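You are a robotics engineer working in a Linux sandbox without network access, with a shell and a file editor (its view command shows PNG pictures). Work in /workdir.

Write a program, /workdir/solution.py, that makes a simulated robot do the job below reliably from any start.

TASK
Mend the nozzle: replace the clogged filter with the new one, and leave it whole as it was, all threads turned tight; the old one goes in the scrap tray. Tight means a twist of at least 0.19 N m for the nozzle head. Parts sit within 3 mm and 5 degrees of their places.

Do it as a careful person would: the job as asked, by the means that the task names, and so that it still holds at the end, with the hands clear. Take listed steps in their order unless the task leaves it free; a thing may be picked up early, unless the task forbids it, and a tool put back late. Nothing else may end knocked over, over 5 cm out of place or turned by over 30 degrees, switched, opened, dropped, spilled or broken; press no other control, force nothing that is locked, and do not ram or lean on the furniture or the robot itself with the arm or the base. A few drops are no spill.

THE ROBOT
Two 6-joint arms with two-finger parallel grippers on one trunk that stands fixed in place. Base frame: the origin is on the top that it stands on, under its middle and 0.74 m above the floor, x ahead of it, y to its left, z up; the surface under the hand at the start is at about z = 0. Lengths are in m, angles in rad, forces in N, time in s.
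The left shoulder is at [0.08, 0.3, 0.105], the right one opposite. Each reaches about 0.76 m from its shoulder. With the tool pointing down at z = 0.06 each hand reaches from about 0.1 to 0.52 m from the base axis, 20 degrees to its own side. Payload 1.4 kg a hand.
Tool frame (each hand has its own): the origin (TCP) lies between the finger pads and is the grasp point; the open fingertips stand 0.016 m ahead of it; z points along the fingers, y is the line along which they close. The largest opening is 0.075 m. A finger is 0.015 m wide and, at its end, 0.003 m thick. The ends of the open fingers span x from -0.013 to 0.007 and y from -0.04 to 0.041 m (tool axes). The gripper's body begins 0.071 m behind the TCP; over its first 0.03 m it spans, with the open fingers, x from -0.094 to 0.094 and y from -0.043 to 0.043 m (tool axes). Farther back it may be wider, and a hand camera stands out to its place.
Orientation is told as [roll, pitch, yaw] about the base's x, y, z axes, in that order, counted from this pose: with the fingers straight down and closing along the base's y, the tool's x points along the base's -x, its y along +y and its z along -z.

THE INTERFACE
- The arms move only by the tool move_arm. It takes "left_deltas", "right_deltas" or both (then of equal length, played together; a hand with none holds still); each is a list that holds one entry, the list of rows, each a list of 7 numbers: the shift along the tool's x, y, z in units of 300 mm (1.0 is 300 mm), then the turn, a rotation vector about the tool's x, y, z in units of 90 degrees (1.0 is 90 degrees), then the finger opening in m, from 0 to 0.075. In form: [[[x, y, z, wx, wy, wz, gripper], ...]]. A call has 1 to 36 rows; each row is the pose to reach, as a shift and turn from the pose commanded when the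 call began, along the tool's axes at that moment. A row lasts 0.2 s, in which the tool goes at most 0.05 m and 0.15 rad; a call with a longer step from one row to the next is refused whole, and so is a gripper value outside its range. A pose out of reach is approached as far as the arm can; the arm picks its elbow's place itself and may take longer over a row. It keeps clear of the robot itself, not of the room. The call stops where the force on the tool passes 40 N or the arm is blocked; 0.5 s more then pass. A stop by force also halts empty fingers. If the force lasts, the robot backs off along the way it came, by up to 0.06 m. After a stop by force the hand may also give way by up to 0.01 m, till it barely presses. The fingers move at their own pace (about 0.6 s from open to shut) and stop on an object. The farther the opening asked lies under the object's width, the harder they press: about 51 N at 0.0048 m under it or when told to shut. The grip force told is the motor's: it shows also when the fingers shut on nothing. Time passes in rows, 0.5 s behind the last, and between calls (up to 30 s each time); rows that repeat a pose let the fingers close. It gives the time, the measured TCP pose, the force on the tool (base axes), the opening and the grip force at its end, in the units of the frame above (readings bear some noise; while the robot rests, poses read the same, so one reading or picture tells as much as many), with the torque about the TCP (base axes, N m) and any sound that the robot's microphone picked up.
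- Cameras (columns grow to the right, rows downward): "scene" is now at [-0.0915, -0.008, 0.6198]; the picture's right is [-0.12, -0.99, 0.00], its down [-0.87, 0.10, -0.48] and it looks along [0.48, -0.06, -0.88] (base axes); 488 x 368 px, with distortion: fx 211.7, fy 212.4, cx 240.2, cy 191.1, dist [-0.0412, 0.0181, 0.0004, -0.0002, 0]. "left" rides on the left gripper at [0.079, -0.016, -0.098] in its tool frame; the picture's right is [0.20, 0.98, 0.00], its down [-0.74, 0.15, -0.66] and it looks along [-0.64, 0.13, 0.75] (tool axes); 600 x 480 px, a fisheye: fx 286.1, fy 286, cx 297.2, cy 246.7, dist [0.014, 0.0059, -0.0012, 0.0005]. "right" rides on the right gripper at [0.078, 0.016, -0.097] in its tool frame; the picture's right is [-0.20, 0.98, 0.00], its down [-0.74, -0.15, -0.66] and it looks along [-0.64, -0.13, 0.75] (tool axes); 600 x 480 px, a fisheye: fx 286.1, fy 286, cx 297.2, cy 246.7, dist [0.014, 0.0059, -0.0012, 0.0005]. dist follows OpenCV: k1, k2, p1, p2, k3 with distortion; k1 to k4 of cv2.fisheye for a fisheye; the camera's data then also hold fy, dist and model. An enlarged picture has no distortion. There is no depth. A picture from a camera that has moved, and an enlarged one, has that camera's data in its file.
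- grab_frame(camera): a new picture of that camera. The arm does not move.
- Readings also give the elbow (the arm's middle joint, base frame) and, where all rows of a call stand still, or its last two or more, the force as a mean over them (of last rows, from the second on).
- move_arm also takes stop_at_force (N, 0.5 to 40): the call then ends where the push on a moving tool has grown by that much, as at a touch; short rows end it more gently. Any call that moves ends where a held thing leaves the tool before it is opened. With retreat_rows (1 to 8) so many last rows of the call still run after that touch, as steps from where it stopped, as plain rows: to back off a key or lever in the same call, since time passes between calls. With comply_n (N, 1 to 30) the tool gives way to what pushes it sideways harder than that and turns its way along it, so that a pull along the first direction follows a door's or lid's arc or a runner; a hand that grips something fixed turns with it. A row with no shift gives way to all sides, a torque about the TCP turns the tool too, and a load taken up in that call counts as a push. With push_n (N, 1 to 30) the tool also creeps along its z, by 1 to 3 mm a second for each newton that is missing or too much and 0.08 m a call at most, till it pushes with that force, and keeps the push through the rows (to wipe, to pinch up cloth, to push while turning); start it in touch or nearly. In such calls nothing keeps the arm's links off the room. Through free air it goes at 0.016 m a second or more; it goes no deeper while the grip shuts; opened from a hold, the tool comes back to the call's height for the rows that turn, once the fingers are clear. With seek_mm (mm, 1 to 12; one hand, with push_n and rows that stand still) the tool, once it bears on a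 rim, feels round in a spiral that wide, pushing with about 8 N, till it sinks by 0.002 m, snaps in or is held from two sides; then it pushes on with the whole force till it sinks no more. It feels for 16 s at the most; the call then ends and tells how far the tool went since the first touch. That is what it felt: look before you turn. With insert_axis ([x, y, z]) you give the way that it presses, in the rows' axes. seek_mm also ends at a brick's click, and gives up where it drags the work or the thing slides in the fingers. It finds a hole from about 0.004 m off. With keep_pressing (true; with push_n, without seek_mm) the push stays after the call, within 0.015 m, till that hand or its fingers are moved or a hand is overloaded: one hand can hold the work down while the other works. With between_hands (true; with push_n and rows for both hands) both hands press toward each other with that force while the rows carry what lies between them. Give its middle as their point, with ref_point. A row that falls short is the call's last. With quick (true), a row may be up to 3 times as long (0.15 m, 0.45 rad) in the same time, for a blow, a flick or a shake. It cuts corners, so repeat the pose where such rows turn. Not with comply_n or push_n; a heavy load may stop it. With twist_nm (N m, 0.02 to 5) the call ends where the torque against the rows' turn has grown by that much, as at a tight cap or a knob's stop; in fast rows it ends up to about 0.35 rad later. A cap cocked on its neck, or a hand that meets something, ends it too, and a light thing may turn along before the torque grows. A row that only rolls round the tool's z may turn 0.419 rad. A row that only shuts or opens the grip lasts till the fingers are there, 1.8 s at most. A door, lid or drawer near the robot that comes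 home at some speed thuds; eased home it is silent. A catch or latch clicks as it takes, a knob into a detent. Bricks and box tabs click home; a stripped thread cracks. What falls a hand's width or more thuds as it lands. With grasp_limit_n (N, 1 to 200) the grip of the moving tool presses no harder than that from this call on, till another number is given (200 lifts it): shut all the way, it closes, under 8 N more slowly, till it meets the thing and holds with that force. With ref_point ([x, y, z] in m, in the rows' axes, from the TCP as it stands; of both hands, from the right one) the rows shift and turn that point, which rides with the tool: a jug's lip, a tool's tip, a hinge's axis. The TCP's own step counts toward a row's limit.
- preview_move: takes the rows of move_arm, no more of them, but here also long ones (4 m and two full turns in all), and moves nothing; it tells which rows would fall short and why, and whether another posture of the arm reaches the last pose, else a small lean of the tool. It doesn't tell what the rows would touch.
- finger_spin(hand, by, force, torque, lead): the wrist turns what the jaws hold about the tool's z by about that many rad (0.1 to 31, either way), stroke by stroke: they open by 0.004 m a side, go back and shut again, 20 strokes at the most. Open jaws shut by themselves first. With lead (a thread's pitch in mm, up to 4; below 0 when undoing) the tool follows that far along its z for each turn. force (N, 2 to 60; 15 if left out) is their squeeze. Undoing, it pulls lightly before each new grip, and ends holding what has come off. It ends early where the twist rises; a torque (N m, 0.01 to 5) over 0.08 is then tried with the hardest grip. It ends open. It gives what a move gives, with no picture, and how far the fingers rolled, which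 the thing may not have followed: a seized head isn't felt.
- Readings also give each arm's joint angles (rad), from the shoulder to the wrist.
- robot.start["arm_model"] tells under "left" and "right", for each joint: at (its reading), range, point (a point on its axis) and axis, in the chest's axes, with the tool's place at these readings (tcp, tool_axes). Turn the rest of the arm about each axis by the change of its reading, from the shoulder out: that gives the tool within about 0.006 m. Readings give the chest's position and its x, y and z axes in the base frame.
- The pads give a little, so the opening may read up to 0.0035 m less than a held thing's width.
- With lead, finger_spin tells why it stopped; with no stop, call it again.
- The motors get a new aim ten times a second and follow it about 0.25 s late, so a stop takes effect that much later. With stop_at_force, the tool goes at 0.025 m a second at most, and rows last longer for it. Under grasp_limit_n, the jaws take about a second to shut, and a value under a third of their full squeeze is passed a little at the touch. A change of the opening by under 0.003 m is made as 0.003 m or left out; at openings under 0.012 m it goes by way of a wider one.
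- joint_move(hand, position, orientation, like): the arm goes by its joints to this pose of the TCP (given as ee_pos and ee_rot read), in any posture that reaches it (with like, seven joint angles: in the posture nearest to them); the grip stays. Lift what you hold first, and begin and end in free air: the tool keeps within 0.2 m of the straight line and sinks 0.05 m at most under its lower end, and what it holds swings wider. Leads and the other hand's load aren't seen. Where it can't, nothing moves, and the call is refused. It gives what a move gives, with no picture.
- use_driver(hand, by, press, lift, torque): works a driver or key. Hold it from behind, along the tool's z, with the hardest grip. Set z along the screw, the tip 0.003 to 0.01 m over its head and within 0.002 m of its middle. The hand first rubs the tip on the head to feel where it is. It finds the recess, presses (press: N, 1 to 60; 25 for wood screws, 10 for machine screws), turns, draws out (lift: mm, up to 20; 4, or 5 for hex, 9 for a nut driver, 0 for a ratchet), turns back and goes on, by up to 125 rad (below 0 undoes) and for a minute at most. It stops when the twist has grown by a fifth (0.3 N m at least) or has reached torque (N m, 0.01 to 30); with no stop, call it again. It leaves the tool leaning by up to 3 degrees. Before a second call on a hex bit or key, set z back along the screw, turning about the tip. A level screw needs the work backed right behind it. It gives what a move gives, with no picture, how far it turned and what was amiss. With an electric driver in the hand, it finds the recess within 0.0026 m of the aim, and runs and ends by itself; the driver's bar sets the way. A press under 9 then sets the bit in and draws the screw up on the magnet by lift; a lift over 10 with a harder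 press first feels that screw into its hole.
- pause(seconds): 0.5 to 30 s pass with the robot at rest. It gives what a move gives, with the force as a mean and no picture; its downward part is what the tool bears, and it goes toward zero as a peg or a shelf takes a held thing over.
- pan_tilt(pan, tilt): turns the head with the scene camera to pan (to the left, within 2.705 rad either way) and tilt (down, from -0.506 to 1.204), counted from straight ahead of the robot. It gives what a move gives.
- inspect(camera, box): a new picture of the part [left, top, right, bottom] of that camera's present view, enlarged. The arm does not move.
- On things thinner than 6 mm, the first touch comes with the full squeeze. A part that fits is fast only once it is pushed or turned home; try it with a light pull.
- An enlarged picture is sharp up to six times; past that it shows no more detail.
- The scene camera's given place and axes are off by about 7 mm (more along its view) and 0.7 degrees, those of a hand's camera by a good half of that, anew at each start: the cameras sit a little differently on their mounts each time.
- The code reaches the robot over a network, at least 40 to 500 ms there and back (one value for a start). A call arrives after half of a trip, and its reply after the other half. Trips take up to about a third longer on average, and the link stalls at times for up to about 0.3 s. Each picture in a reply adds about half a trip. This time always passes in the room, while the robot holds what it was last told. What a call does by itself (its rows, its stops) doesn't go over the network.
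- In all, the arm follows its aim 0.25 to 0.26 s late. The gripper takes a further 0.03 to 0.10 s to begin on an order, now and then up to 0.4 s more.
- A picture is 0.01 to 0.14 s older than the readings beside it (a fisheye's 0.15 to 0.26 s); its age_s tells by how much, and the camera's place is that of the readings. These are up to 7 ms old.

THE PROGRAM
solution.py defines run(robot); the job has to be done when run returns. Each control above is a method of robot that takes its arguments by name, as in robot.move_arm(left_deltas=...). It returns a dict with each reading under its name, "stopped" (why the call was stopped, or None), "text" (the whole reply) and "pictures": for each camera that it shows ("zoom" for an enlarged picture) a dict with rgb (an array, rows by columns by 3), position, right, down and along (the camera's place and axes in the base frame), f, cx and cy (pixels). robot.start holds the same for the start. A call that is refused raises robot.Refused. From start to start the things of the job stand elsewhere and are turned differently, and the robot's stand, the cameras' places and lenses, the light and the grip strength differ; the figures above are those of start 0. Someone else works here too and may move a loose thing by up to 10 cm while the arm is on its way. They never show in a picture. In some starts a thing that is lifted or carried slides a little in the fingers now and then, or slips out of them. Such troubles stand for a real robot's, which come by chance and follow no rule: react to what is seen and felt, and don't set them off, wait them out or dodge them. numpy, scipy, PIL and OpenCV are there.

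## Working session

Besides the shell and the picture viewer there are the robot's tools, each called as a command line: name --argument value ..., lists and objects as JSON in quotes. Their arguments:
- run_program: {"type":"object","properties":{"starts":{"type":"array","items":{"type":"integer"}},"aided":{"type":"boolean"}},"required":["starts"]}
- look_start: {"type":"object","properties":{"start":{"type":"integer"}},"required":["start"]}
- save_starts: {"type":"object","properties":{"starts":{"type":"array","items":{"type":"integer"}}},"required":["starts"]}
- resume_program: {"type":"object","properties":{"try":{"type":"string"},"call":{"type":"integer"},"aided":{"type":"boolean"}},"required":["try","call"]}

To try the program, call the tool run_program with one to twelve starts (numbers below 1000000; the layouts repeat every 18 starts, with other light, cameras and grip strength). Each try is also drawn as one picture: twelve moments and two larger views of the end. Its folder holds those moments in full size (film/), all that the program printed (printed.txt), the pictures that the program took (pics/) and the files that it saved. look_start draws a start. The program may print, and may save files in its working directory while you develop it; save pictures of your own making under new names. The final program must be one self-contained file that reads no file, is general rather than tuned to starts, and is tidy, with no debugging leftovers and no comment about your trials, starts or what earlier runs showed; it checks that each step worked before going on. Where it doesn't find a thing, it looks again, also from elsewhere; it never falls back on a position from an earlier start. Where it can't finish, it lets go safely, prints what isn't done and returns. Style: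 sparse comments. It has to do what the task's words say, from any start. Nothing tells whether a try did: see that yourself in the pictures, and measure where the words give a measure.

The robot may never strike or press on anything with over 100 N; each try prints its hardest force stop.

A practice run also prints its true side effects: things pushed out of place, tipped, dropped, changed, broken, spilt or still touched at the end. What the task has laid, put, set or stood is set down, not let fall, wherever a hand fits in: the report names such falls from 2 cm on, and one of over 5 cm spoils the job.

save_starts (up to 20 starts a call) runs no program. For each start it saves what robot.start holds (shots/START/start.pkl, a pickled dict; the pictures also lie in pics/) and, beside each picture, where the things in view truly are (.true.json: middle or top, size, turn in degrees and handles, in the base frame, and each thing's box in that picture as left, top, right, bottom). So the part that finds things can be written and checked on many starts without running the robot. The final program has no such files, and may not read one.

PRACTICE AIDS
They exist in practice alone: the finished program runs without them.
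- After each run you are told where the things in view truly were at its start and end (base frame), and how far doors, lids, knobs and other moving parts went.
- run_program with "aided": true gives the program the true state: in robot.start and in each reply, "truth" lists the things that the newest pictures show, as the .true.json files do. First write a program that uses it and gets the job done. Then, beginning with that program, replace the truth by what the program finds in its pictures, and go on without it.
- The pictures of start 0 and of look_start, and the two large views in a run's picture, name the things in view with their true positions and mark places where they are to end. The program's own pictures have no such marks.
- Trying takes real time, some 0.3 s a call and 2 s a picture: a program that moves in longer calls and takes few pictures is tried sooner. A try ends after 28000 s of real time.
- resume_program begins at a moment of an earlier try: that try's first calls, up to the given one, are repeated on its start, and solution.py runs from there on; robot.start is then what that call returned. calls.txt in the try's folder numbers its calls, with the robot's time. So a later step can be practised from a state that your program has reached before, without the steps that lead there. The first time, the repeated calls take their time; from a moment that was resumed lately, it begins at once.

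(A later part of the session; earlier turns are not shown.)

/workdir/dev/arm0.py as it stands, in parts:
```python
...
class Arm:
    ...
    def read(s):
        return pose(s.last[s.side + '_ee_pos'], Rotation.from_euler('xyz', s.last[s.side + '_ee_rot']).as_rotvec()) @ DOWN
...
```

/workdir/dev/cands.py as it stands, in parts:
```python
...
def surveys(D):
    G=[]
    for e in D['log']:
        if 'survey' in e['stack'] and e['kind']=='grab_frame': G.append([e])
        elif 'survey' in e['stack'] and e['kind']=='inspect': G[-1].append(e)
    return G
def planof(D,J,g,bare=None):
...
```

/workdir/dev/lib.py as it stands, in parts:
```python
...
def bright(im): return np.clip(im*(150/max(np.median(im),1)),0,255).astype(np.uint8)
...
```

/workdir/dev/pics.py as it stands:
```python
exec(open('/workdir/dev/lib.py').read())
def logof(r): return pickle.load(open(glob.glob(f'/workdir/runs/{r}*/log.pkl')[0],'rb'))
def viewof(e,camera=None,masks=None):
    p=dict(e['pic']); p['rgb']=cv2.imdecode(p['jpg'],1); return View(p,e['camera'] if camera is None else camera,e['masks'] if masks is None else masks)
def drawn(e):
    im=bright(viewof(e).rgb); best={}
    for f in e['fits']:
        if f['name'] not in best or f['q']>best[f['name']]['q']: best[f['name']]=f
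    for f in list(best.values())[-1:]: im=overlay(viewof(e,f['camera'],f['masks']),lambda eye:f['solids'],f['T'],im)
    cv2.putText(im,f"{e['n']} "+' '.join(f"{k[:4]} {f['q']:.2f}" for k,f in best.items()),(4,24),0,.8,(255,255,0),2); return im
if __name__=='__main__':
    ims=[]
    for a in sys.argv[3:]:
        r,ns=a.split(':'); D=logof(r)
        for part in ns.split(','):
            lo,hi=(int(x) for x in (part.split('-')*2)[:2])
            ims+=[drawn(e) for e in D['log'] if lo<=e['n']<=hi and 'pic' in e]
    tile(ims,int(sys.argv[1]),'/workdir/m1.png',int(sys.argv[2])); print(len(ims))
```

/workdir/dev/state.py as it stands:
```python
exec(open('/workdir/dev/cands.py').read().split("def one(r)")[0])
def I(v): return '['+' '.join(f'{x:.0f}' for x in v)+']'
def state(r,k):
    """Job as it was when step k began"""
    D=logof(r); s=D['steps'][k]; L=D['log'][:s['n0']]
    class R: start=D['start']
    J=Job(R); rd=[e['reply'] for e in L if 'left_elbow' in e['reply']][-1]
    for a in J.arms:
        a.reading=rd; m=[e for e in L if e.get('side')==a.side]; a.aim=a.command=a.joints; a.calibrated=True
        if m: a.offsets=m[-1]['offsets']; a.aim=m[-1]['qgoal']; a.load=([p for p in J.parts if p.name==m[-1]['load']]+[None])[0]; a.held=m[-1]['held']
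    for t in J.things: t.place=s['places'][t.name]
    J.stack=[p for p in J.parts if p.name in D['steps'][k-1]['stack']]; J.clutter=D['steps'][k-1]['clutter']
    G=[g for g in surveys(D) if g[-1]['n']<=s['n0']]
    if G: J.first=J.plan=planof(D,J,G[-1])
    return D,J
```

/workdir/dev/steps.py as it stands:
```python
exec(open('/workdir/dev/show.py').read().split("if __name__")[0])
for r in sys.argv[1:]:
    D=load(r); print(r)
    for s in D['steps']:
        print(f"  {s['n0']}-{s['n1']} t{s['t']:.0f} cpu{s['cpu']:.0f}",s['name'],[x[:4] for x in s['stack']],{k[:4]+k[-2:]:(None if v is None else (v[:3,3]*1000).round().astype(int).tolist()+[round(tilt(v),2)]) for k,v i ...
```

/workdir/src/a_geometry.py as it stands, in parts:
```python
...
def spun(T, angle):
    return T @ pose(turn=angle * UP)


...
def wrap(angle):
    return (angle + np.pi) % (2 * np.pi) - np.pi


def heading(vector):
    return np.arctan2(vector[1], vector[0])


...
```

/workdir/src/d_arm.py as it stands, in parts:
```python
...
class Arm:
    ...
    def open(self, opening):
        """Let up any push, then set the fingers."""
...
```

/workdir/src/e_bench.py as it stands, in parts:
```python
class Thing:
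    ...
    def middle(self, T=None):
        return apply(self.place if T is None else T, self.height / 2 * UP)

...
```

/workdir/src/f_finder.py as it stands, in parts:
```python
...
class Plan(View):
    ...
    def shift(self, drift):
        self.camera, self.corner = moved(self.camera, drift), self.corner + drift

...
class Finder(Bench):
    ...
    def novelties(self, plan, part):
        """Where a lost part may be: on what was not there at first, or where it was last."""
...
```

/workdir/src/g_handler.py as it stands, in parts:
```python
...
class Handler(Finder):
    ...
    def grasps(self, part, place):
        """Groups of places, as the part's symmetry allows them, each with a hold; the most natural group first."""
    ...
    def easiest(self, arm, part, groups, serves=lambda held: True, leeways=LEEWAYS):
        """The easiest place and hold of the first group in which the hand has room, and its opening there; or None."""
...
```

run_program --starts '[48,49,50,51,52,53,54,55,56,57,58,59]' --aided true

```text
start 48: the program ran to its end; ended at 1157 s after 519 calls; force stops 0; side effects: none; picture: runs/027_start48/film.png
truly, at the start (base frame, m): filter middle [0.398, -0.043, 0.025], turned 153.0 degrees; heater band middle [0.319, 0.105, 0.084], turned -90.0 degrees; nozzle head middle [0.315, 0.105, 0.107], turned -90.0 degrees; scrap tray top [0.402, -0.153, 0.004], turned -66.0 degrees; scrap tray middle [0.402, -0.153, 0.015], turned -66.0 degrees; cup rail middle [0.4, -0.47, 0.032], turned -90.0 degrees; cup rail middle [0.33, -0.47, 0.032], turned -90.0 degrees; thumb nut middle [0.26, -0.435, 0.008], turned -90.0 degrees; thumb nut middle [0.26, -0.505, 0.008], turned -90.0 degrees; filter block middle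 [0.285, -0.035, 0.009], turned -90.0 degrees; nozzle leaflet middle [0.614, -0.012, 0.133], turned -89.0 degrees; gripper leaflet middle [0.639, -0.665, 0.133], turned -90.0 degrees
truly, at the end (base frame, m): filter middle [0.315, 0.105, 0.079], turned 162.0 degrees; heater band middle [0.319, 0.105, 0.084], turned -91.0 degrees; nozzle head middle [0.315, 0.105, 0.107], turned -31.0 degrees; clogged filter middle [0.403, -0.156, 0.014], turned -143.0 degrees; scrap tray top [0.402, -0.153, 0.004], turned -66.0 degrees; thumb nut middle [0.26, -0.435, 0.008], turned -90.0 degrees; thumb nut middle [0.26, -0.505, 0.008], turned -90.0 degrees; cup rail middle [0.33, -0.47, 0.032], turned -90.0 degrees; cup rail middle [0.4, -0.47, 0.032], turned -90.0 degrees; scrap tray middle [0.402, -0.153, 0.015], turned -66.0 degrees; filter block middle [0.281, -0.047, 0.009], turned -102.0 degrees
DROP 165 clogged filter [330  32 143]
Trouble: the clogged filter slipped from the fingers.
  at 167 scrap
Trouble: the heater band is not where it was.
  at 411 mount heater band
DROP 444 heater band [363 228 141]
Trouble: the heater band slipped from the fingers.
  at 446 mount heater band
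calls 519 cpu 385 MB 290

start 49: the program ran to its end; ended at 835 s after 383 calls; force stops 0; side effects: none; picture: runs/027_start49/film.png
truly, at the start (base frame, m): filter middle [0.403, 0.03, 0.025], turned -163.0 degrees; heater band middle [0.319, 0.105, 0.084], turned -90.0 degrees; nozzle head middle [0.315, 0.105, 0.107], turned -90.0 degrees; scrap tray top [0.257, -0.193, 0.004], turned -113.0 degrees; cup rail middle [0.4, -0.47, 0.032], turned -90.0 degrees; scrap tray middle [0.257, -0.193, 0.015], turned -113.0 degrees; cup rail middle [0.33, -0.47, 0.032], turned -90.0 degrees; nozzle leaflet middle [0.589, 0.181, 0.133], turned -81.0 degrees; thumb nut middle [0.26, -0.435, 0.008], turned -90.0 degrees; thumb nut middle [0.26, -0.505, 0.008], turned -90.0 degrees; filter block middle [0.285, -0.035, 0.009], turned -90.0 degrees; gripper leaflet middle [0.639, -0.665, 0.133], turned -90.0 degrees
truly, at the end (base frame, m): filter middle [0.315, 0.105, 0.079], turned -165.0 degrees; heater band middle [0.319, 0.105, 0.084], turned -91.0 degrees; nozzle head middle [0.315, 0.105, 0.107], turned -52.0 degrees; clogged filter middle [0.255, -0.195, 0.029], turned -122.0 degrees; scrap tray top [0.257, -0.193, 0.004], turned -113.0 degrees; thumb nut middle [0.26, -0.435, 0.008], turned -90.0 degrees; thumb nut middle [0.26, -0.505, 0.008], turned -90.0 degrees; cup rail middle [0.33, -0.47, 0.032], turned -90.0 degrees; cup rail middle [0.4, -0.47, 0.032], turned -90.0 degrees; scrap tray middle [0.257, -0.193, 0.015], turned -113.0 degrees; filter block middle [0.285, -0.035, 0.009], turned -90.0 degrees
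calls 383 cpu 239 MB 222

start 50: the program ran to its end; ended at 807 s after 329 calls; force stops 0; side effects: none; picture: runs/027_start50/film.png
truly, at the start (base frame, m): filter middle [0.231, -0.092, 0.025], turned -16.0 degrees; heater band middle [0.319, 0.105, 0.084], turned -90.0 degrees; nozzle head middle [0.315, 0.105, 0.107], turned -90.0 degrees; scrap tray top [0.395, -0.11, 0.004], turned -81.0 degrees; cup rail middle [0.4, -0.47, 0.032], turned -90.0 degrees; cup rail middle [0.33, -0.47, 0.032], turned -90.0 degrees; scrap tray middle [0.395, -0.11, 0.015], turned -81.0 degrees; thumb nut middle [0.26, -0.435, 0.008], turned -90.0 degrees; thumb nut middle [0.26, -0.505, 0.008], turned -90.0 degrees; nozzle leaflet middle [0.602, 0.078, 0.133], turned -93.0 degrees; filter block middle [0.285, -0.035, 0.009], turned -90.0 degrees; gripper leaflet middle [0.639, -0.665, 0.133], turned -90.0 degrees
truly, at the end (base frame, m): filter middle [0.315, 0.105, 0.079], turned 16.0 degrees; heater band middle [0.304, 0.26, 0.022], turned -57.0 degrees; nozzle head middle [0.088, 0.154, 0.033], turned -29.0 degrees; clogged filter middle [0.39, -0.107, 0.029], turned -107.0 degrees; scrap tray top [0.395, -0.11, 0.004], turned -81.0 degrees; thumb nut middle [0.26, -0.435, 0.008], turned -90.0 degrees; thumb nut middle [0.26, -0.505, 0.008], turned -90.0 degrees; cup rail middle [0.33, -0.47, 0.032], turned -90.0 degrees; cup rail middle [0.4, -0.47, 0.032], turned -90.0 degrees; scrap tray middle [0.395, -0.11, 0.015], turned -81.0 degrees; filter block middle [0.285, -0.035, 0.009], turned -90.0 degrees
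DROP 124 nozzle head [209  94  93]
Trouble: the nozzle head slipped from the fingers.
  at 126 park nozzle head
Trouble: the nozzle head is not where it was.
  at 252 mount nozzle head
Trouble: the left arm did not get there: out of reach.
  at 276 mount nozzle head
Trouble: the left arm did not get there: out of reach.
  at 282 mount nozzle head
Trouble: the left arm did not get there: out of reach.
  at 287 mount nozzle head
Trouble: the left arm did not get there: out of reach.
  at 292 mount nozzle head
Trouble: the left arm did not get there: out of reach.
  at 297 mount nozzle head
Trouble: the left arm did not get there: out of reach.
  at 302 mount nozzle head
Trouble: the left arm did not get there: out of reach.
  at 307 mount nozzle head
Trouble: the left arm did not get there: out of reach.
  at 312 mount nozzle head
Trouble: the left arm did not get there: out of reach.
  at 317 mount nozzle head
Trouble: the left arm did not get there: out of reach.
  at 322 mount nozzle head
Trouble: the left arm did not get there: out of reach.
  at 327 mount nozzle head
Not done: the nozzle head is not screwed tight.
Not done: the heater band is not back as it was.
calls 329 cpu 313 MB 277

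start 51: the program ran to its end; ended at 1663 s after 626 calls; force stops 0; side effects: none; picture: runs/027_start51/film.png
truly, at the start (base frame, m): filter middle [0.291, 0.103, 0.025], turned 100.0 degrees; heater band middle [0.319, 0.205, 0.084], turned -90.0 degrees; nozzle head middle [0.315, 0.205, 0.107], turned -90.0 degrees; scrap tray top [0.411, 0.036, 0.004], turned -153.0 degrees; cup rail middle [0.4, -0.37, 0.032], turned -90.0 degrees; cup rail middle [0.33, -0.37, 0.032], turned -90.0 degrees; thumb nut middle [0.26, -0.335, 0.008], turned -90.0 degrees; thumb nut middle [0.26, -0.405, 0.008], turned -90.0 degrees; filter block middle [0.285, 0.065, 0.009], turned -90.0 degrees; scrap tray middle [0.411, 0.036, 0.015], turned -153.0 degrees; gripper leaflet middle [0.639, -0.565, 0.133], turned -90.0 degrees; nozzle leaflet middle [0.623, 0.101, 0.133], turned -88.0 degrees
truly, at the end (base frame, m): filter middle [0.315, 0.205, 0.079], turned -142.0 degrees; heater band middle [0.319, 0.205, 0.084], turned -90.0 degrees; nozzle head middle [0.315, 0.205, 0.107], turned -31.0 degrees; clogged filter middle [0.41, 0.047, 0.014], turned 16.0 degrees; scrap tray top [0.408, 0.042, 0.004], turned -153.0 degrees; thumb nut middle [0.26, -0.405, 0.008], turned -90.0 degrees; thumb nut middle [0.26, -0.335, 0.008], turned -90.0 degrees; cup rail middle [0.33, -0.37, 0.032], turned -90.0 degrees; cup rail middle [0.4, -0.37, 0.032], turned -90.0 degrees; parts block middle [0.265, -0.77, 0.009], turned -90.0 degrees; peg board middle [0.39, -0.77, 0.008], turned -90.0 degrees; filter block middle [0.285, 0.065, 0.009], turned -90.0 degrees; gripper leaflet middle [0.639, -0.565, 0.133], turned -90.0 degrees
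DROP 70 heater band [306 338 141]
Trouble: the heater band slipped from the fingers.
  at 72 park heater band
DROP 153 nozzle head [311 207 106]
Trouble: the nozzle head slipped from the fingers.
  at 155 park nozzle head
DROP 233 clogged filter [404  36  28]
Trouble: the clogged filter slipped from the fingers.
  at 235 scrap
DROP 270 new filter [295 120  84]
Trouble: the new filter slipped from the fingers.
  at 272 mount new filter
Trouble: the new filter is not where it was.
  at 301 mount new filter
DROP 392 nozzle head [294 461  42]
Trouble: the nozzle head slipped from the fingers.
  at 394 mount nozzle head
DROP 565 heater band [312 206 155]
Trouble: the heater band slipped from the fingers.
  at 567 mount heater band
calls 626 cpu 732 MB 295

start 52: the program ran to its end; ended at 1371 s after 647 calls; force stops 0; side effects: none; picture: runs/027_start52/film.png
truly, at the start (base frame, m): filter middle [0.09, -0.022, 0.025], turned 158.0 degrees; heater band middle [0.269, 0.055, 0.084], turned -90.0 degrees; nozzle head middle [0.265, 0.055, 0.107], turned -90.0 degrees; scrap tray top [0.211, -0.19, 0.004], turned -95.0 degrees; scrap tray middle [0.211, -0.19, 0.015], turned -95.0 degrees; nozzle leaflet middle [0.52, 0.153, 0.133], turned -80.0 degrees; cup rail middle [0.35, -0.52, 0.032], turned -90.0 degrees; cup rail middle [0.28, -0.52, 0.032], turned -90.0 degrees; filter block middle [0.235, -0.085, 0.009], turned -90.0 degrees; thumb nut middle [0.21, -0.485, 0.008], turned -90.0 degrees; thumb nut middle [0.21, -0.555, 0.008], turned -90.0 degrees
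truly, at the end (base frame, m): heater band middle [0.269, 0.055, 0.084], turned -91.0 degrees; nozzle head middle [0.265, 0.055, 0.107], turned -169.0 degrees; clogged filter middle [0.213, -0.188, 0.029], turned -115.0 degrees; scrap tray top [0.211, -0.19, 0.004], turned -95.0 degrees; thumb nut middle [0.21, -0.485, 0.008], turned -90.0 degrees; cup rail middle [0.28, -0.52, 0.032], turned -90.0 degrees; thumb nut middle [0.21, -0.555, 0.008], turned -90.0 degrees; cup rail middle [0.35, -0.52, 0.032], turned -90.0 degrees; scrap tray middle [0.211, -0.19, 0.015], turned -95.0 degrees; filter block middle [0.235, -0.085, 0.009], turned -90.0 degrees; nozzle leaflet middle [0.52, 0.153, 0.133], turned -80.0 degrees
DROP 190 new filter [122 -16  85]
Trouble: the new filter slipped from the fingers.
  at 192 mount new filter
Trouble: the new filter slipped from the fingers.
  at 229 mount new filter
Trouble: the nozzle head is not where it was.
  at 333 mount nozzle head
calls 647 cpu 429 MB 331

start 53: the program ran to its end; ended at 1085 s after 482 calls; force stops 0; side effects: clogged filter was dropped, not set down; picture: runs/027_start53/film.png
truly, at the start (base frame, m): filter middle [0.378, 0.153, 0.025], turned -134.0 degrees; heater band middle [0.319, 0.105, 0.084], turned -90.0 degrees; nozzle head middle [0.315, 0.105, 0.107], turned -90.0 degrees; scrap tray top [0.391, -0.096, 0.004], turned 11.0 degrees; cup rail middle [0.4, -0.47, 0.032], turned -90.0 degrees; nozzle leaflet middle [0.598, 0.213, 0.133], turned -84.0 degrees; cup rail middle [0.33, -0.47, 0.032], turned -90.0 degrees; thumb nut middle [0.26, -0.435, 0.008], turned -90.0 degrees; scrap tray middle [0.391, -0.096, 0.015], turned 11.0 degrees; thumb nut middle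 [0.26, -0.505, 0.008], turned -90.0 degrees; filter block middle [0.285, -0.035, 0.009], turned -90.0 degrees; gripper leaflet middle [0.639, -0.665, 0.133], turned -90.0 degrees
truly, at the end (base frame, m): filter middle [0.315, 0.105, 0.079], turned -173.0 degrees; heater band middle [0.318, 0.105, 0.084], turned -91.0 degrees; nozzle head middle [0.315, 0.105, 0.107], turned -27.0 degrees; clogged filter middle [0.371, -0.087, 0.014], turned -157.0 degrees; scrap tray top [0.391, -0.096, 0.004], turned 11.0 degrees; thumb nut middle [0.26, -0.435, 0.008], turned -90.0 degrees; thumb nut middle [0.26, -0.505, 0.008], turned -90.0 degrees; cup rail middle [0.33, -0.47, 0.032], turned -90.0 degrees; cup rail middle [0.4, -0.47, 0.032], turned -90.0 degrees; scrap tray middle [0.391, -0.096, 0.015], turned 11.0 degrees; filter block middle [0.285, -0.035, 0.009], turned -90.0 degrees
DROP 126 nozzle head [307 106 120]
Trouble: the nozzle head slipped from the fingers.
  at 128 park nozzle head
DROP 206 clogged filter [356 -63 139]
Trouble: the clogged filter slipped from the fingers.
  at 208 scrap
calls 482 cpu 362 MB 276

start 54: the program ran to its end; ended at 1214 s after 542 calls; force stops 0; side effects: none; picture: runs/027_start54/film.png
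truly, at the start (base frame, m): filter middle [0.23, 0.07, 0.025], turned 25.0 degrees; heater band middle [0.319, 0.105, 0.084], turned -90.0 degrees; nozzle head middle [0.315, 0.105, 0.107], turned -90.0 degrees; scrap tray top [0.276, -0.158, 0.004], turned -76.0 degrees; cup rail middle [0.4, -0.47, 0.032], turned -90.0 degrees; scrap tray middle [0.276, -0.158, 0.015], turned -76.0 degrees; cup rail middle [0.33, -0.47, 0.032], turned -90.0 degrees; thumb nut middle [0.26, -0.435, 0.008], turned -90.0 degrees; nozzle leaflet middle [0.513, 0.086, 0.133], turned -85.0 degrees; thumb nut middle [0.26, -0.505, 0.008], turned -90.0 degrees; filter block middle [0.285, -0.035, 0.009], turned -90.0 degrees; gripper leaflet middle [0.639, -0.665, 0.133], turned -90.0 degrees
truly, at the end (base frame, m): heater band middle [0.315, 0.109, 0.084], turned -1.0 degrees; nozzle head middle [0.315, 0.105, 0.107], turned -32.0 degrees; clogged filter middle [0.272, -0.151, 0.029], turned -116.0 degrees; scrap tray top [0.276, -0.158, 0.004], turned -76.0 degrees; thumb nut middle [0.26, -0.435, 0.008], turned -90.0 degrees; thumb nut middle [0.26, -0.505, 0.008], turned -90.0 degrees; cup rail middle [0.33, -0.47, 0.032], turned -90.0 degrees; cup rail middle [0.4, -0.47, 0.032], turned -90.0 degrees; scrap tray middle [0.276, -0.158, 0.015], turned -76.0 degrees; filter block middle [0.285, -0.035, 0.009], turned -90.0 degrees
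DROP 50 heater band [293 270  35]
Trouble: the heater band slipped from the fingers.
  at 52 park heater band
DROP 173 clogged filter [ 267 -147   14]
DROP 420 heater band [311 226 147]
Trouble: the heater band slipped from the fingers.
  at 422 mount heater band
Trouble: the hand has no room to turn the heater band.
  at 501 align_band
Trouble: the hand has no room to turn the heater band.
  at 505 align_band
Trouble: the hand has no room to turn the heater band.
  at 509 align_band
Trouble: the hand has no room to turn the heater band.
  at 513 align_band
Trouble: the hand has no room to turn the heater band.
  at 517 align_band
Trouble: the hand has no room to turn the heater band.
  at 521 align_band
Trouble: the hand has no room to turn the heater band.
  at 525 align_band
Trouble: the hand has no room to turn the heater band.
  at 529 align_band
Trouble: the hand has no room to turn the heater band.
  at 533 align_band
Trouble: the hand has no room to turn the heater band.
  at 537 align_band
Trouble: the hand has no room to turn the heater band.
  at 541 align_band
Not done: the heater band is not back as it was.
calls 542 cpu 468 MB 326

start 55: the program ran to its end; ended at 1213 s after 448 calls; force stops 0; side effects: none; picture: runs/027_start55/film.png
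truly, at the start (base frame, m): filter middle [0.39, 0.011, 0.025], turned -95.0 degrees; heater band middle [0.319, 0.105, 0.084], turned -90.0 degrees; nozzle head middle [0.315, 0.105, 0.107], turned -90.0 degrees; scrap tray top [0.299, -0.201, 0.004], turned -62.0 degrees; scrap tray middle [0.299, -0.201, 0.015], turned -62.0 degrees; cup rail middle [0.4, -0.47, 0.032], turned -90.0 degrees; cup rail middle [0.33, -0.47, 0.032], turned -90.0 degrees; thumb nut middle [0.26, -0.435, 0.008], turned -90.0 degrees; nozzle leaflet middle [0.535, 0.096, 0.133], turned -91.0 degrees; thumb nut middle [0.26, -0.505, 0.008], turned -90.0 degrees; filter block middle [0.285, -0.035, 0.009], turned -90.0 degrees; gripper leaflet middle [0.639, -0.665, 0.133], turned -90.0 degrees
truly, at the end (base frame, m): filter middle [0.315, 0.105, 0.079], turned -93.0 degrees; heater band middle [0.319, 0.105, 0.084], turned -91.0 degrees; nozzle head middle [0.315, 0.105, 0.107], turned -37.0 degrees; clogged filter middle [0.297, -0.197, 0.029], turned -112.0 degrees; scrap tray top [0.299, -0.201, 0.004], turned -62.0 degrees; thumb nut middle [0.26, -0.435, 0.008], turned -90.0 degrees; thumb nut middle [0.26, -0.505, 0.008], turned -90.0 degrees; cup rail middle [0.33, -0.47, 0.032], turned -90.0 degrees; cup rail middle [0.4, -0.47, 0.032], turned -90.0 degrees; scrap tray middle [0.299, -0.201, 0.015], turned -62.0 degrees
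Trouble: the left arm did not get there: stopped in row 1 (left hand): the held thing left the tool; the commanded pose is now the measured one.
  at 141 scrap
calls 448 cpu 293 MB 267

start 56: the program ran to its end; ended at 1315 s after 556 calls; force stops 0; side effects: none; picture: runs/027_start56/film.png
truly, at the start (base frame, m): filter middle [0.313, 0.03, 0.025], turned 152.0 degrees; heater band middle [0.269, 0.105, 0.084], turned -90.0 degrees; nozzle head middle [0.265, 0.105, 0.107], turned -90.0 degrees; scrap tray top [0.302, -0.198, 0.004], turned -68.0 degrees; scrap tray middle [0.302, -0.198, 0.015], turned -68.0 degrees; cup rail middle [0.35, -0.47, 0.032], turned -90.0 degrees; cup rail middle [0.28, -0.47, 0.032], turned -90.0 degrees; thumb nut middle [0.21, -0.435, 0.008], turned -90.0 degrees; nozzle leaflet middle [0.54, 0.028, 0.133], turned -103.0 degrees; thumb nut middle [0.21, -0.505, 0.008], turned -90.0 degrees; filter block middle [0.235, -0.035, 0.009], turned -90.0 degrees; gripper leaflet middle [0.589, -0.665, 0.133], turned -90.0 degrees
truly, at the end (base frame, m): filter middle [0.265, 0.105, 0.079], turned 100.0 degrees; heater band middle [0.269, 0.105, 0.084], turned -91.0 degrees; nozzle head middle [0.265, 0.105, 0.107], turned -44.0 degrees; clogged filter middle [0.299, -0.196, 0.029], turned -115.0 degrees; scrap tray top [0.302, -0.198, 0.004], turned -68.0 degrees; thumb nut middle [0.21, -0.435, 0.008], turned -90.0 degrees; thumb nut middle [0.21, -0.505, 0.008], turned -90.0 degrees; cup rail middle [0.28, -0.47, 0.032], turned -90.0 degrees; cup rail middle [0.35, -0.47, 0.032], turned -90.0 degrees; scrap tray middle [0.302, -0.198, 0.015], turned -68.0 degrees; filter block middle [0.235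, -0.035, 0.009], turned -90.0 degrees; gripper leaflet middle [0.589, -0.665, 0.133], turned -90.0 degrees
DROP 178 new filter [320  33  37]
Trouble: the new filter slipped from the fingers.
  at 180 mount new filter
Trouble: the new filter cannot be brought to its place as it is held.
  at 241 mount new filter
DROP 316 nozzle head [393 208  21]
Trouble: the nozzle head slipped from the fingers.
  at 318 mount nozzle head
calls 556 cpu 397 MB 276

start 57: the program ran to its end; ended at 1103 s after 460 calls; force stops 0; side effects: none; picture: runs/027_start57/film.png
truly, at the start (base frame, m): filter middle [0.335, 0.014, 0.025], turned 101.0 degrees; heater band middle [0.269, 0.105, 0.084], turned -90.0 degrees; nozzle head middle [0.265, 0.105, 0.107], turned -90.0 degrees; scrap tray top [0.174, -0.17, 0.004], turned -113.0 degrees; nozzle leaflet middle [0.531, 0.15, 0.133], turned -100.0 degrees; cup rail middle [0.35, -0.47, 0.032], turned -90.0 degrees; cup rail middle [0.28, -0.47, 0.032], turned -90.0 degrees; thumb nut middle [0.21, -0.435, 0.008], turned -90.0 degrees; scrap tray middle [0.174, -0.17, 0.015], turned -113.0 degrees; thumb nut middle [0.21, -0.505, 0.008], turned -90.0 degrees; filter block middle [0.235, -0.035, 0.009], turned -90.0 degrees; gripper leaflet middle [0.589, -0.665, 0.133], turned -90.0 degrees
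truly, at the end (base frame, m): filter middle [0.265, 0.105, 0.079], turned 101.0 degrees; heater band middle [0.269, 0.105, 0.084], turned -90.0 degrees; nozzle head middle [0.265, 0.105, 0.107], turned -20.0 degrees; clogged filter middle [0.176, -0.172, 0.029], turned -126.0 degrees; scrap tray top [0.174, -0.17, 0.004], turned -113.0 degrees; thumb nut middle [0.21, -0.435, 0.008], turned -90.0 degrees; thumb nut middle [0.21, -0.505, 0.008], turned -90.0 degrees; cup rail middle [0.28, -0.47, 0.032], turned -90.0 degrees; cup rail middle [0.35, -0.47, 0.032], turned -90.0 degrees; scrap tray middle [0.174, -0.17, 0.015], turned -113.0 degrees; nozzle leaflet middle [0.531, 0.15, 0.133], turned -100.0 degrees; filter block middle [0.235, -0.035, 0.009], turned -90.0 degrees; gripper leaflet middle [0.589, -0.665, 0.133], turned -90.0 degrees
DROP 382 heater band [293 264  38]
Trouble: the heater band slipped from the fingers.
  at 384 mount heater band
calls 460 cpu 342 MB 258

start 58: the program ran to its end; ended at 1304 s after 573 calls; force stops 0; side effects: none; picture: runs/027_start58/film.png
truly, at the start (base frame, m): filter middle [0.142, -0.123, 0.025], turned -127.0 degrees; heater band middle [0.269, 0.055, 0.084], turned -90.0 degrees; nozzle head middle [0.265, 0.055, 0.107], turned -90.0 degrees; scrap tray top [0.335, -0.209, 0.004], turned -88.0 degrees; scrap tray middle [0.335, -0.209, 0.015], turned -88.0 degrees; nozzle leaflet middle [0.471, 0.115, 0.133], turned -88.0 degrees; cup rail middle [0.35, -0.52, 0.032], turned -90.0 degrees; cup rail middle [0.28, -0.52, 0.032], turned -90.0 degrees; filter block middle [0.235, -0.085, 0.009], turned -90.0 degrees; thumb nut middle [0.21, -0.485, 0.008], turned -90.0 degrees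; thumb nut middle [0.21, -0.555, 0.008], turned -90.0 degrees
truly, at the end (base frame, m): heater band middle [0.269, 0.055, 0.084], turned -90.0 degrees; nozzle head middle [0.265, 0.055, 0.107], turned -73.0 degrees; clogged filter middle [0.343, -0.219, 0.029], turned -107.0 degrees; scrap tray top [0.335, -0.209, 0.004], turned -88.0 degrees; thumb nut middle [0.21, -0.485, 0.008], turned -90.0 degrees; cup rail middle [0.28, -0.52, 0.032], turned -90.0 degrees; thumb nut middle [0.21, -0.555, 0.008], turned -90.0 degrees; cup rail middle [0.35, -0.52, 0.032], turned -90.0 degrees; scrap tray middle [0.335, -0.209, 0.015], turned -88.0 degrees; filter block middle [0.235, -0.085, 0.009], turned -90.0 degrees; nozzle leaflet middle [0.471, 0.115, 0.133], turned -88.0 degrees
DROP 61 heater band [288 208  63]
Trouble: the heater band slipped from the fingers.
  at 63 park heater band
Trouble: the nozzle head is not where it was.
  at 236 mount nozzle head
DROP 270 nozzle head [262  62 102]
Trouble: the nozzle head slipped from the fingers.
  at 272 mount nozzle head
Trouble: the nozzle head cannot be brought to its place as it is held.
  at 339 mount nozzle head
calls 573 cpu 459 MB 299

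start 59: the program ran to its end; ended at 2065 s after 334 calls; force stops 0; side effects: none; picture: runs/027_start59/film.png
truly, at the start (base frame, m): filter middle [0.165, 0.043, 0.025], turned -56.0 degrees; heater band middle [0.269, 0.155, 0.084], turned -90.0 degrees; nozzle head middle [0.265, 0.155, 0.107], turned -90.0 degrees; scrap tray top [0.213, -0.12, 0.004], turned -119.0 degrees; cup rail middle [0.35, -0.42, 0.032], turned -90.0 degrees; nozzle leaflet middle [0.502, 0.09, 0.133], turned -84.0 degrees; cup rail middle [0.28, -0.42, 0.032], turned -90.0 degrees; thumb nut middle [0.21, -0.385, 0.008], turned -90.0 degrees; thumb nut middle [0.21, -0.455, 0.008], turned -90.0 degrees; scrap tray middle [0.213, -0.12, 0.015], turned -119.0 degrees; filter block middle [0.235, 0.015, 0.009], turned -90.0 degrees; gripper leaflet middle [0.589, -0.615, 0.133], turned -90.0 degrees
truly, at the end (base frame, m): filter middle [0.165, 0.043, 0.025], turned -56.0 degrees; heater band middle [0.158, 0.288, 0.028], turned -84.0 degrees; nozzle head middle [0.265, 0.155, 0.107], turned -90.0 degrees; scrap tray top [0.213, -0.12, 0.004], turned -119.0 degrees; thumb nut middle [0.21, -0.455, 0.008], turned -90.0 degrees; thumb nut middle [0.21, -0.385, 0.008], turned -90.0 degrees; cup rail middle [0.28, -0.42, 0.032], turned -90.0 degrees; cup rail middle [0.35, -0.42, 0.032], turned -90.0 degrees; scrap tray middle [0.213, -0.12, 0.015], turned -119.0 degrees; gripper leaflet middle [0.589, -0.615, 0.133], turned -90.0 degrees; peg board middle [0.34, -0.82, 0.008], turned -90.0 degrees
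DROP 50 heater band [308 319 116]
Trouble: the heater band slipped from the fingers.
  at 52 park heater band
Trouble: the heater band is nowhere to be seen.
  at 199 find heater band
Trouble: the heater band is nowhere to be seen.
  at 333 find heater band
Not done: the clogged filter is not in the scrap tray.
Not done: the new filter is not in the nozzle.
Not done: the nozzle head is not screwed tight.
Not done: the heater band is not back as it was.
calls 334 cpu 1834 MB 318
```

```bash
cd /workdir; cat > /tmp/v.py <<'E'
exec(open('/workdir/dev/state.py').read())
D=logof('027_start50')
for e in D['log'][244:283]:
    if 'tool' in e:
        T=e['tool']; s=e['side']
        print(e['n'],s,'/'.join(e['stack'][1:5]),I(T[:3,3]*1e3),'dir',I(T[:3,2]*100),'goal',I(e['goal'][:3,3]*1e3),e['qgoal'].round(2),[(k[:12],v) for k,v in e['reply'].items() if 'reach' in k])
E
OMP_NUM_THREADS=1 python /tmp/v.py | cut -c1-330; python dev/steps.py 027_start50 | grep -v "rest\|withdraw" | sed 's/np.float64//g' | cut -c1-150 | sed -n 7,15p;  OMP_NUM_THREADS=1 python dev/pics.py 6 250 027_start59:71-115
```

```text
247 left follow/travel/approach/take [142 165 101] dir [-0 -1 -100] goal [140 166 101] [ 0.82 -0.33  2.2   1.28  1.54  0.83] []
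248 left open/approach/take/mount [142 165 101] dir [-0 -1 -100] goal [140 166 101] [ 0.82 -0.33  2.2   1.28  1.54  0.83] []
250 left follow/travel/overlook/approach [140 168 190] dir [13 -23 -96] goal [141 167 188] [ 1.02 -0.45  1.9   1.45  1.54  0.01] []
251 left open/overlook/approach/take [141 167 191] dir [14 -23 -96] goal [141 167 188] [ 1.02 -0.45  1.9   1.45  1.54  0.01] []
253 left follow/travel/rest/survey [200 443 168] dir [8 7 -99] goal [198 442 168] [-0.8  -0.18  1.81  1.42  1.54  0.01] []
270 left follow/travel/overlook/look_closer [89 161 191] dir [6 -31 -95] goal [88 159 188] [ 1.38 -0.54  1.94  1.44  1.54  0.01] []
272 left follow/travel/approach/take [91 160 100] dir [-1 -0 -100] goal [91 158 101] [ 1.57 -0.39  2.23  1.3   1.53 -0.82] []
273 left open/approach/take/mount [91 160 100] dir [-1 -0 -100] goal [91 158 101] [ 1.57 -0.39  2.23  1.3   1.53 -0.82] []
275 left follow/straight/settle/approach [90 159 102] dir [-1 -0 -100] goal [90 158 102] [ 1.57 -0.39  2.22  1.31  1.53 -0.81] []
276 left follow/straight/approach/take [89 156 46] dir [-1 -1 -100] goal [90 158 35] [ 1.57 -0.34  2.46  1.01  1.53 -0.81] [('left hand ou', "row 6 (row 6: the arm would meet the robot's body; short by 0.009 m and 0.0 rad)")]
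277 left follow/straight/withdraw/attempt [90 157 166] dir [3 -20 -98] goal [89 156 170] [ 1.63 -0.53  2.03  1.45  1.58 -0.76] []
278 left follow/travel/approach/take [91 159 97] dir [-2 1 -100] goal [90 158 102] [ 1.57 -0.39  2.22  1.31  1.53 -0.81] []
280 left follow/straight/settle/approach [92 160 98] dir [-1 1 -100] goal [90 157 102] [ 1.57 -0.39  2.22  1.3   1.53 -0.81] []
281 left follow/settle/approach/take [88 157 102] dir [-2 -1 -100] goal [90 157 102] [ 1.57 -0.39  2.22  1.3   1.53 -0.81] []
282 left follow/straight/approach/take [89 155 43] dir [-1 -1 -100] goal [90 157 35] [ 1.57 -0.34  2.46  1.01  1.53 -0.81] [('left hand ou', "row 6 (row 6: the arm would meet the robot's body; short by 0.009 m and 0.0 rad)")]
283 left follow/straight/withdraw/attempt [89 156 167] dir [3 -20 -98] goal [89 155 170] [ 1.62 -0.52  2.02  1.44  1.58 -0.76] []
  64-126 t385 cpu6 park nozzle head ['clog'] {'nozzle': [316, 108, 0, (0.01)], 'nozzad': [316, 109, 74, (0.01)]} -0.007
  129-149 t435 cpu48 find nozzle head ['clog'] {'nozzle': [315, 110, 0, (0.01)], 'nozzad': None} -0.007
  149-183 t506 cpu14 scrap [] {} -0.007
  183-246 t586 cpu13 mount new filter ['new '] {'cloger': [391, -105, 8, (0.01)], 'new er': [232, -90, 4, (0.01)]} -0.007
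  246-252 t612 cpu14 mount nozzle head ['new '] {'nozzle': [315, 108, 0, (0.01)], 'nozzad': [141, 166, 0, (0.01)]} -0.007
  252-271 t662 cpu46 find nozzle head ['new '] {'nozzle': [315, 108, 0, (0.01)], 'nozzad': None} -0.007
  271-276 t687 cpu2 mount nozzle head ['new '] {'nozzle': [315, 108, 0, (0.01)], 'nozzad': [90, 157, 1, (0.01)]} -0.007
  277-282 t699 cpu2 mount nozzle head ['new '] {'nozzle': [315, 108, 0, (0.01)], 'nozzad': [89, 157, 2, (0.01)]} -0.007
  283-287 t709 cpu2 mount nozzle head ['new '] {'nozzle': [315, 108, 0, (0.01)], 'nozzad': [89, 156, 2, (0.01)]} -0.007
22
```

View /workdir/m1.png

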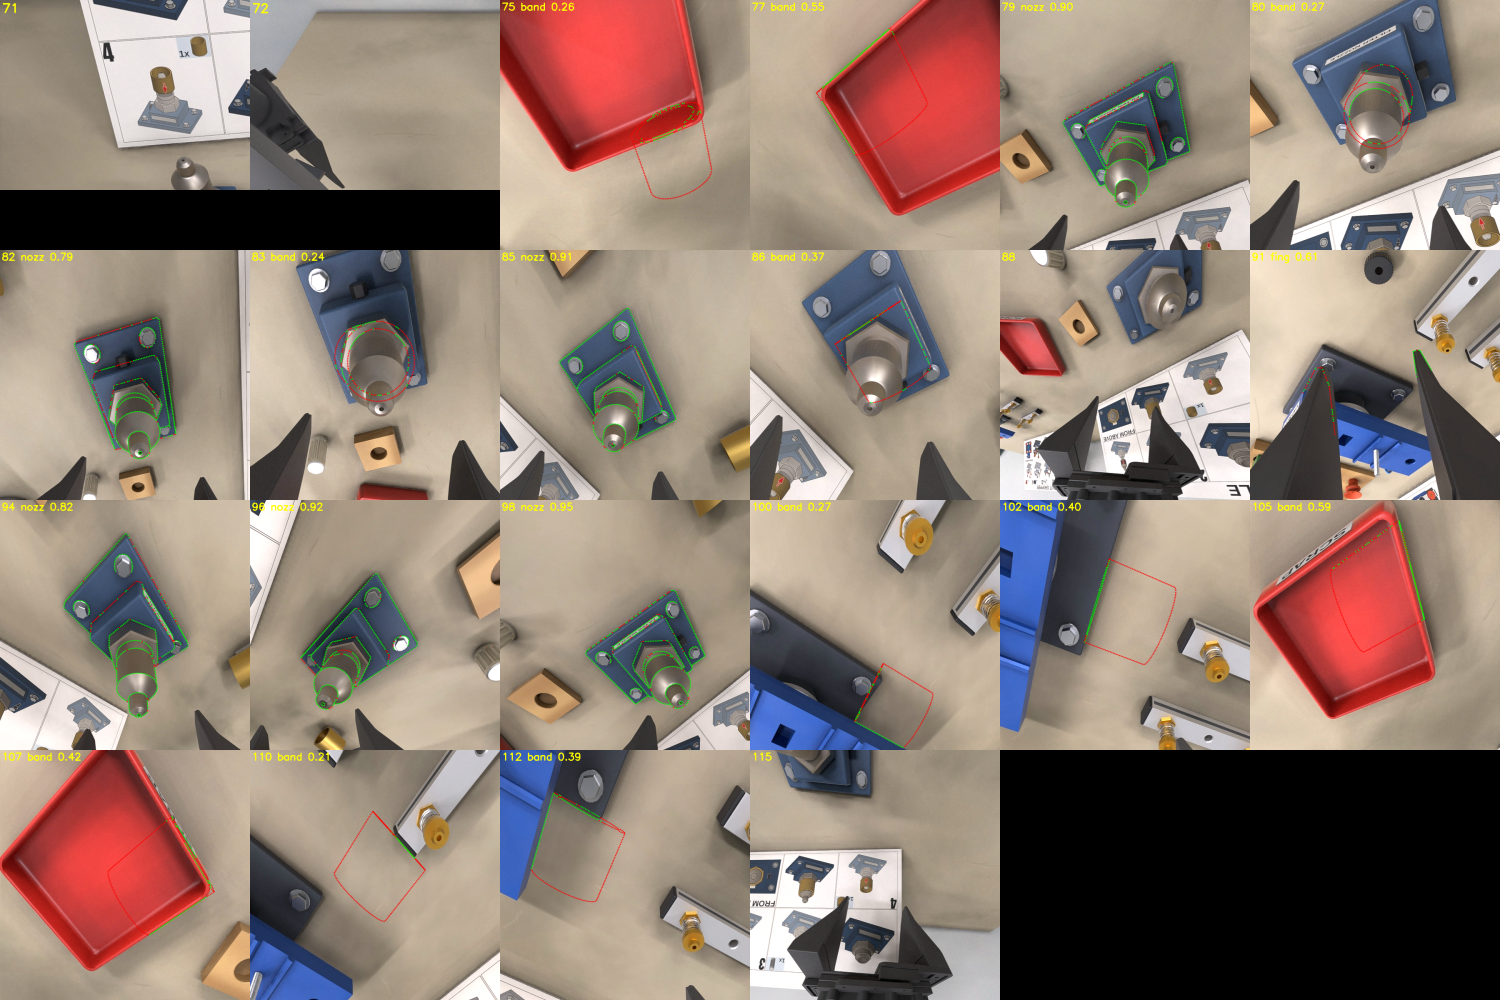

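```bash
cd /workdir; cat > /tmp/v.py <<'E'
exec(open('/workdir/dev/state.py').read())
D=logof('027_start59'); k=[i for i,s in enumerate(D['steps']) if s['name']=='find heater band'][0]
D,J=state('027_start59',k); G=surveys(D); J.first=planof(D,J,G[0]); J.plan=planof(D,J,G[1],~J.first.taken); J.band.last=D['steps'][4]['places']['heater band']
T=[e for e in D['log'] if 'cands' in e][0]['cands'][0][1][0]; drift=(D['steps'][1]['places']['nozzle']-T)[:3,3]*(1,1,0); J.first.shift(drift); J.plan.shift(drift)
P=J.plan; im=bright(P.rgb).copy()
for m,c in ((P.shown,(0,0,255)),(J.novelties(P,J.band),(0,255,0))):
    cv2.drawContours(im,cv2.findContours(m.astype('u1'),cv2.RETR_LIST,cv2.CHAIN_APPROX_NONE)[0],-1,c,1)
cv2.imwrite('/workdir/m1.png',im[150:,100:1300,::-1])
print([[I(J.band.middle(T)*1e3) for T in c[1]] for e in D['log'][60:200] for c in e.get('cands',[])])
D=logof('027_start54'); k=[i for i,s in enumerate(D['steps']) if s['name']=='align_band'][1]
D,J=state('027_start54',k); arm=J.left; band=J.band; print(I(band.place[:3,0]*100),D['steps'][k]['terminal'])
for turn in (0,-.25,-.5,-1):
    print(turn,[[round(float(wrap(heading((p@inv(h))[:3,1])-np.pi/2)),1) for p,h in g if J.easiest(arm,band,[[(spun(p,turn),h)]])] for g in J.grasps(band,band.place)[:4]])
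E
OMP_NUM_THREADS=1 python /tmp/v.py;  python dev/steps.py 027_start54 | grep -v "rest\|withdraw" | sed 's/np.float64//g' | cut -c1-150 | sed -n 13,20p
```

```text
[['[161 291 24]', '[161 287 24]', '[258 -155 24]'], ['[295 -528 24]', '[223 -108 24]', '[352 -519 24]'], ['[582 -203 24]'], ['[62 -224 24]', '[482 -146 24]', '[255 -61 24]'], [], [], ['[159 287 24]', '[160 282 24]', '[252 -133 24]', '[102 200 24]'], ['[567 -322 24]'], ['[272 -539 24]', '[437 -640 24]', '[217 -455 24]'], ['[161 291 24]', '[161 287 24]', '[258 -155 24]']]
[1 100 -1] -0.006977991443399927
0 [[-1.4, -1.2, -1.0, -1.9, -1.7], [-1.4, -1.2, -1.0, -1.7], [-1.4, -1.2, -1.0, -1.9, -1.7], [-1.4, -1.2, -1.0, -1.9, -1.7]]
-0.25 [[-1.4, -1.2, -1.0], [-1.4, -1.2, -1.0], [-1.4, -1.2, -1.0, -1.7], [-1.4, -1.2, -1.0]]
-0.5 [[-1.4, -1.2, -1.0, 1.0, 1.2], [-1.0, 1.0], [-1.4, -1.2, -1.0, 1.0, 1.2], [-1.4, -1.2, -1.0, 1.0, 1.2]]
-1 [[1.0, 1.2, 1.4, 1.6], [1.0, 1.2, 1.4], [1.0, 1.2, 1.4, 1.6], [1.0, 1.2, 1.4, 1.6]]
  402-422 t908 cpu5 mount heater band ['new ', 'nozz'] {'heatnd': [298, 266, -1, (0.01)]} -0.007
  424-444 t936 cpu27 find heater band ['new ', 'nozz'] {'heatnd': None} -0.007
  444-497 t1027 cpu30 mount heater band ['new ', 'nozz', 'heat'] {'heatnd': [309, 227, -1, (0.01)]} -0.007
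  497-501 t1044 cpu16 align_band ['new ', 'nozz', 'heat'] {'heatnd': [309, 113, 62, (0.01)]} -0.007
  501-505 t1061 cpu12 align_band ['new ', 'nozz', 'heat'] {'heatnd': [308, 112, 62, (0.01)]} -0.007
  505-509 t1075 cpu12 align_band ['new ', 'nozz', 'heat'] {'heatnd': [309, 113, 62, (0.01)]} -0.007
  509-513 t1089 cpu15 align_band ['new ', 'nozz', 'heat'] {'heatnd': [309, 114, 62, (0.01)]} -0.007
  513-517 t1105 cpu14 align_band ['new ', 'nozz', 'heat'] {'heatnd': [310, 114, 62, (0.01)]} -0.007
```

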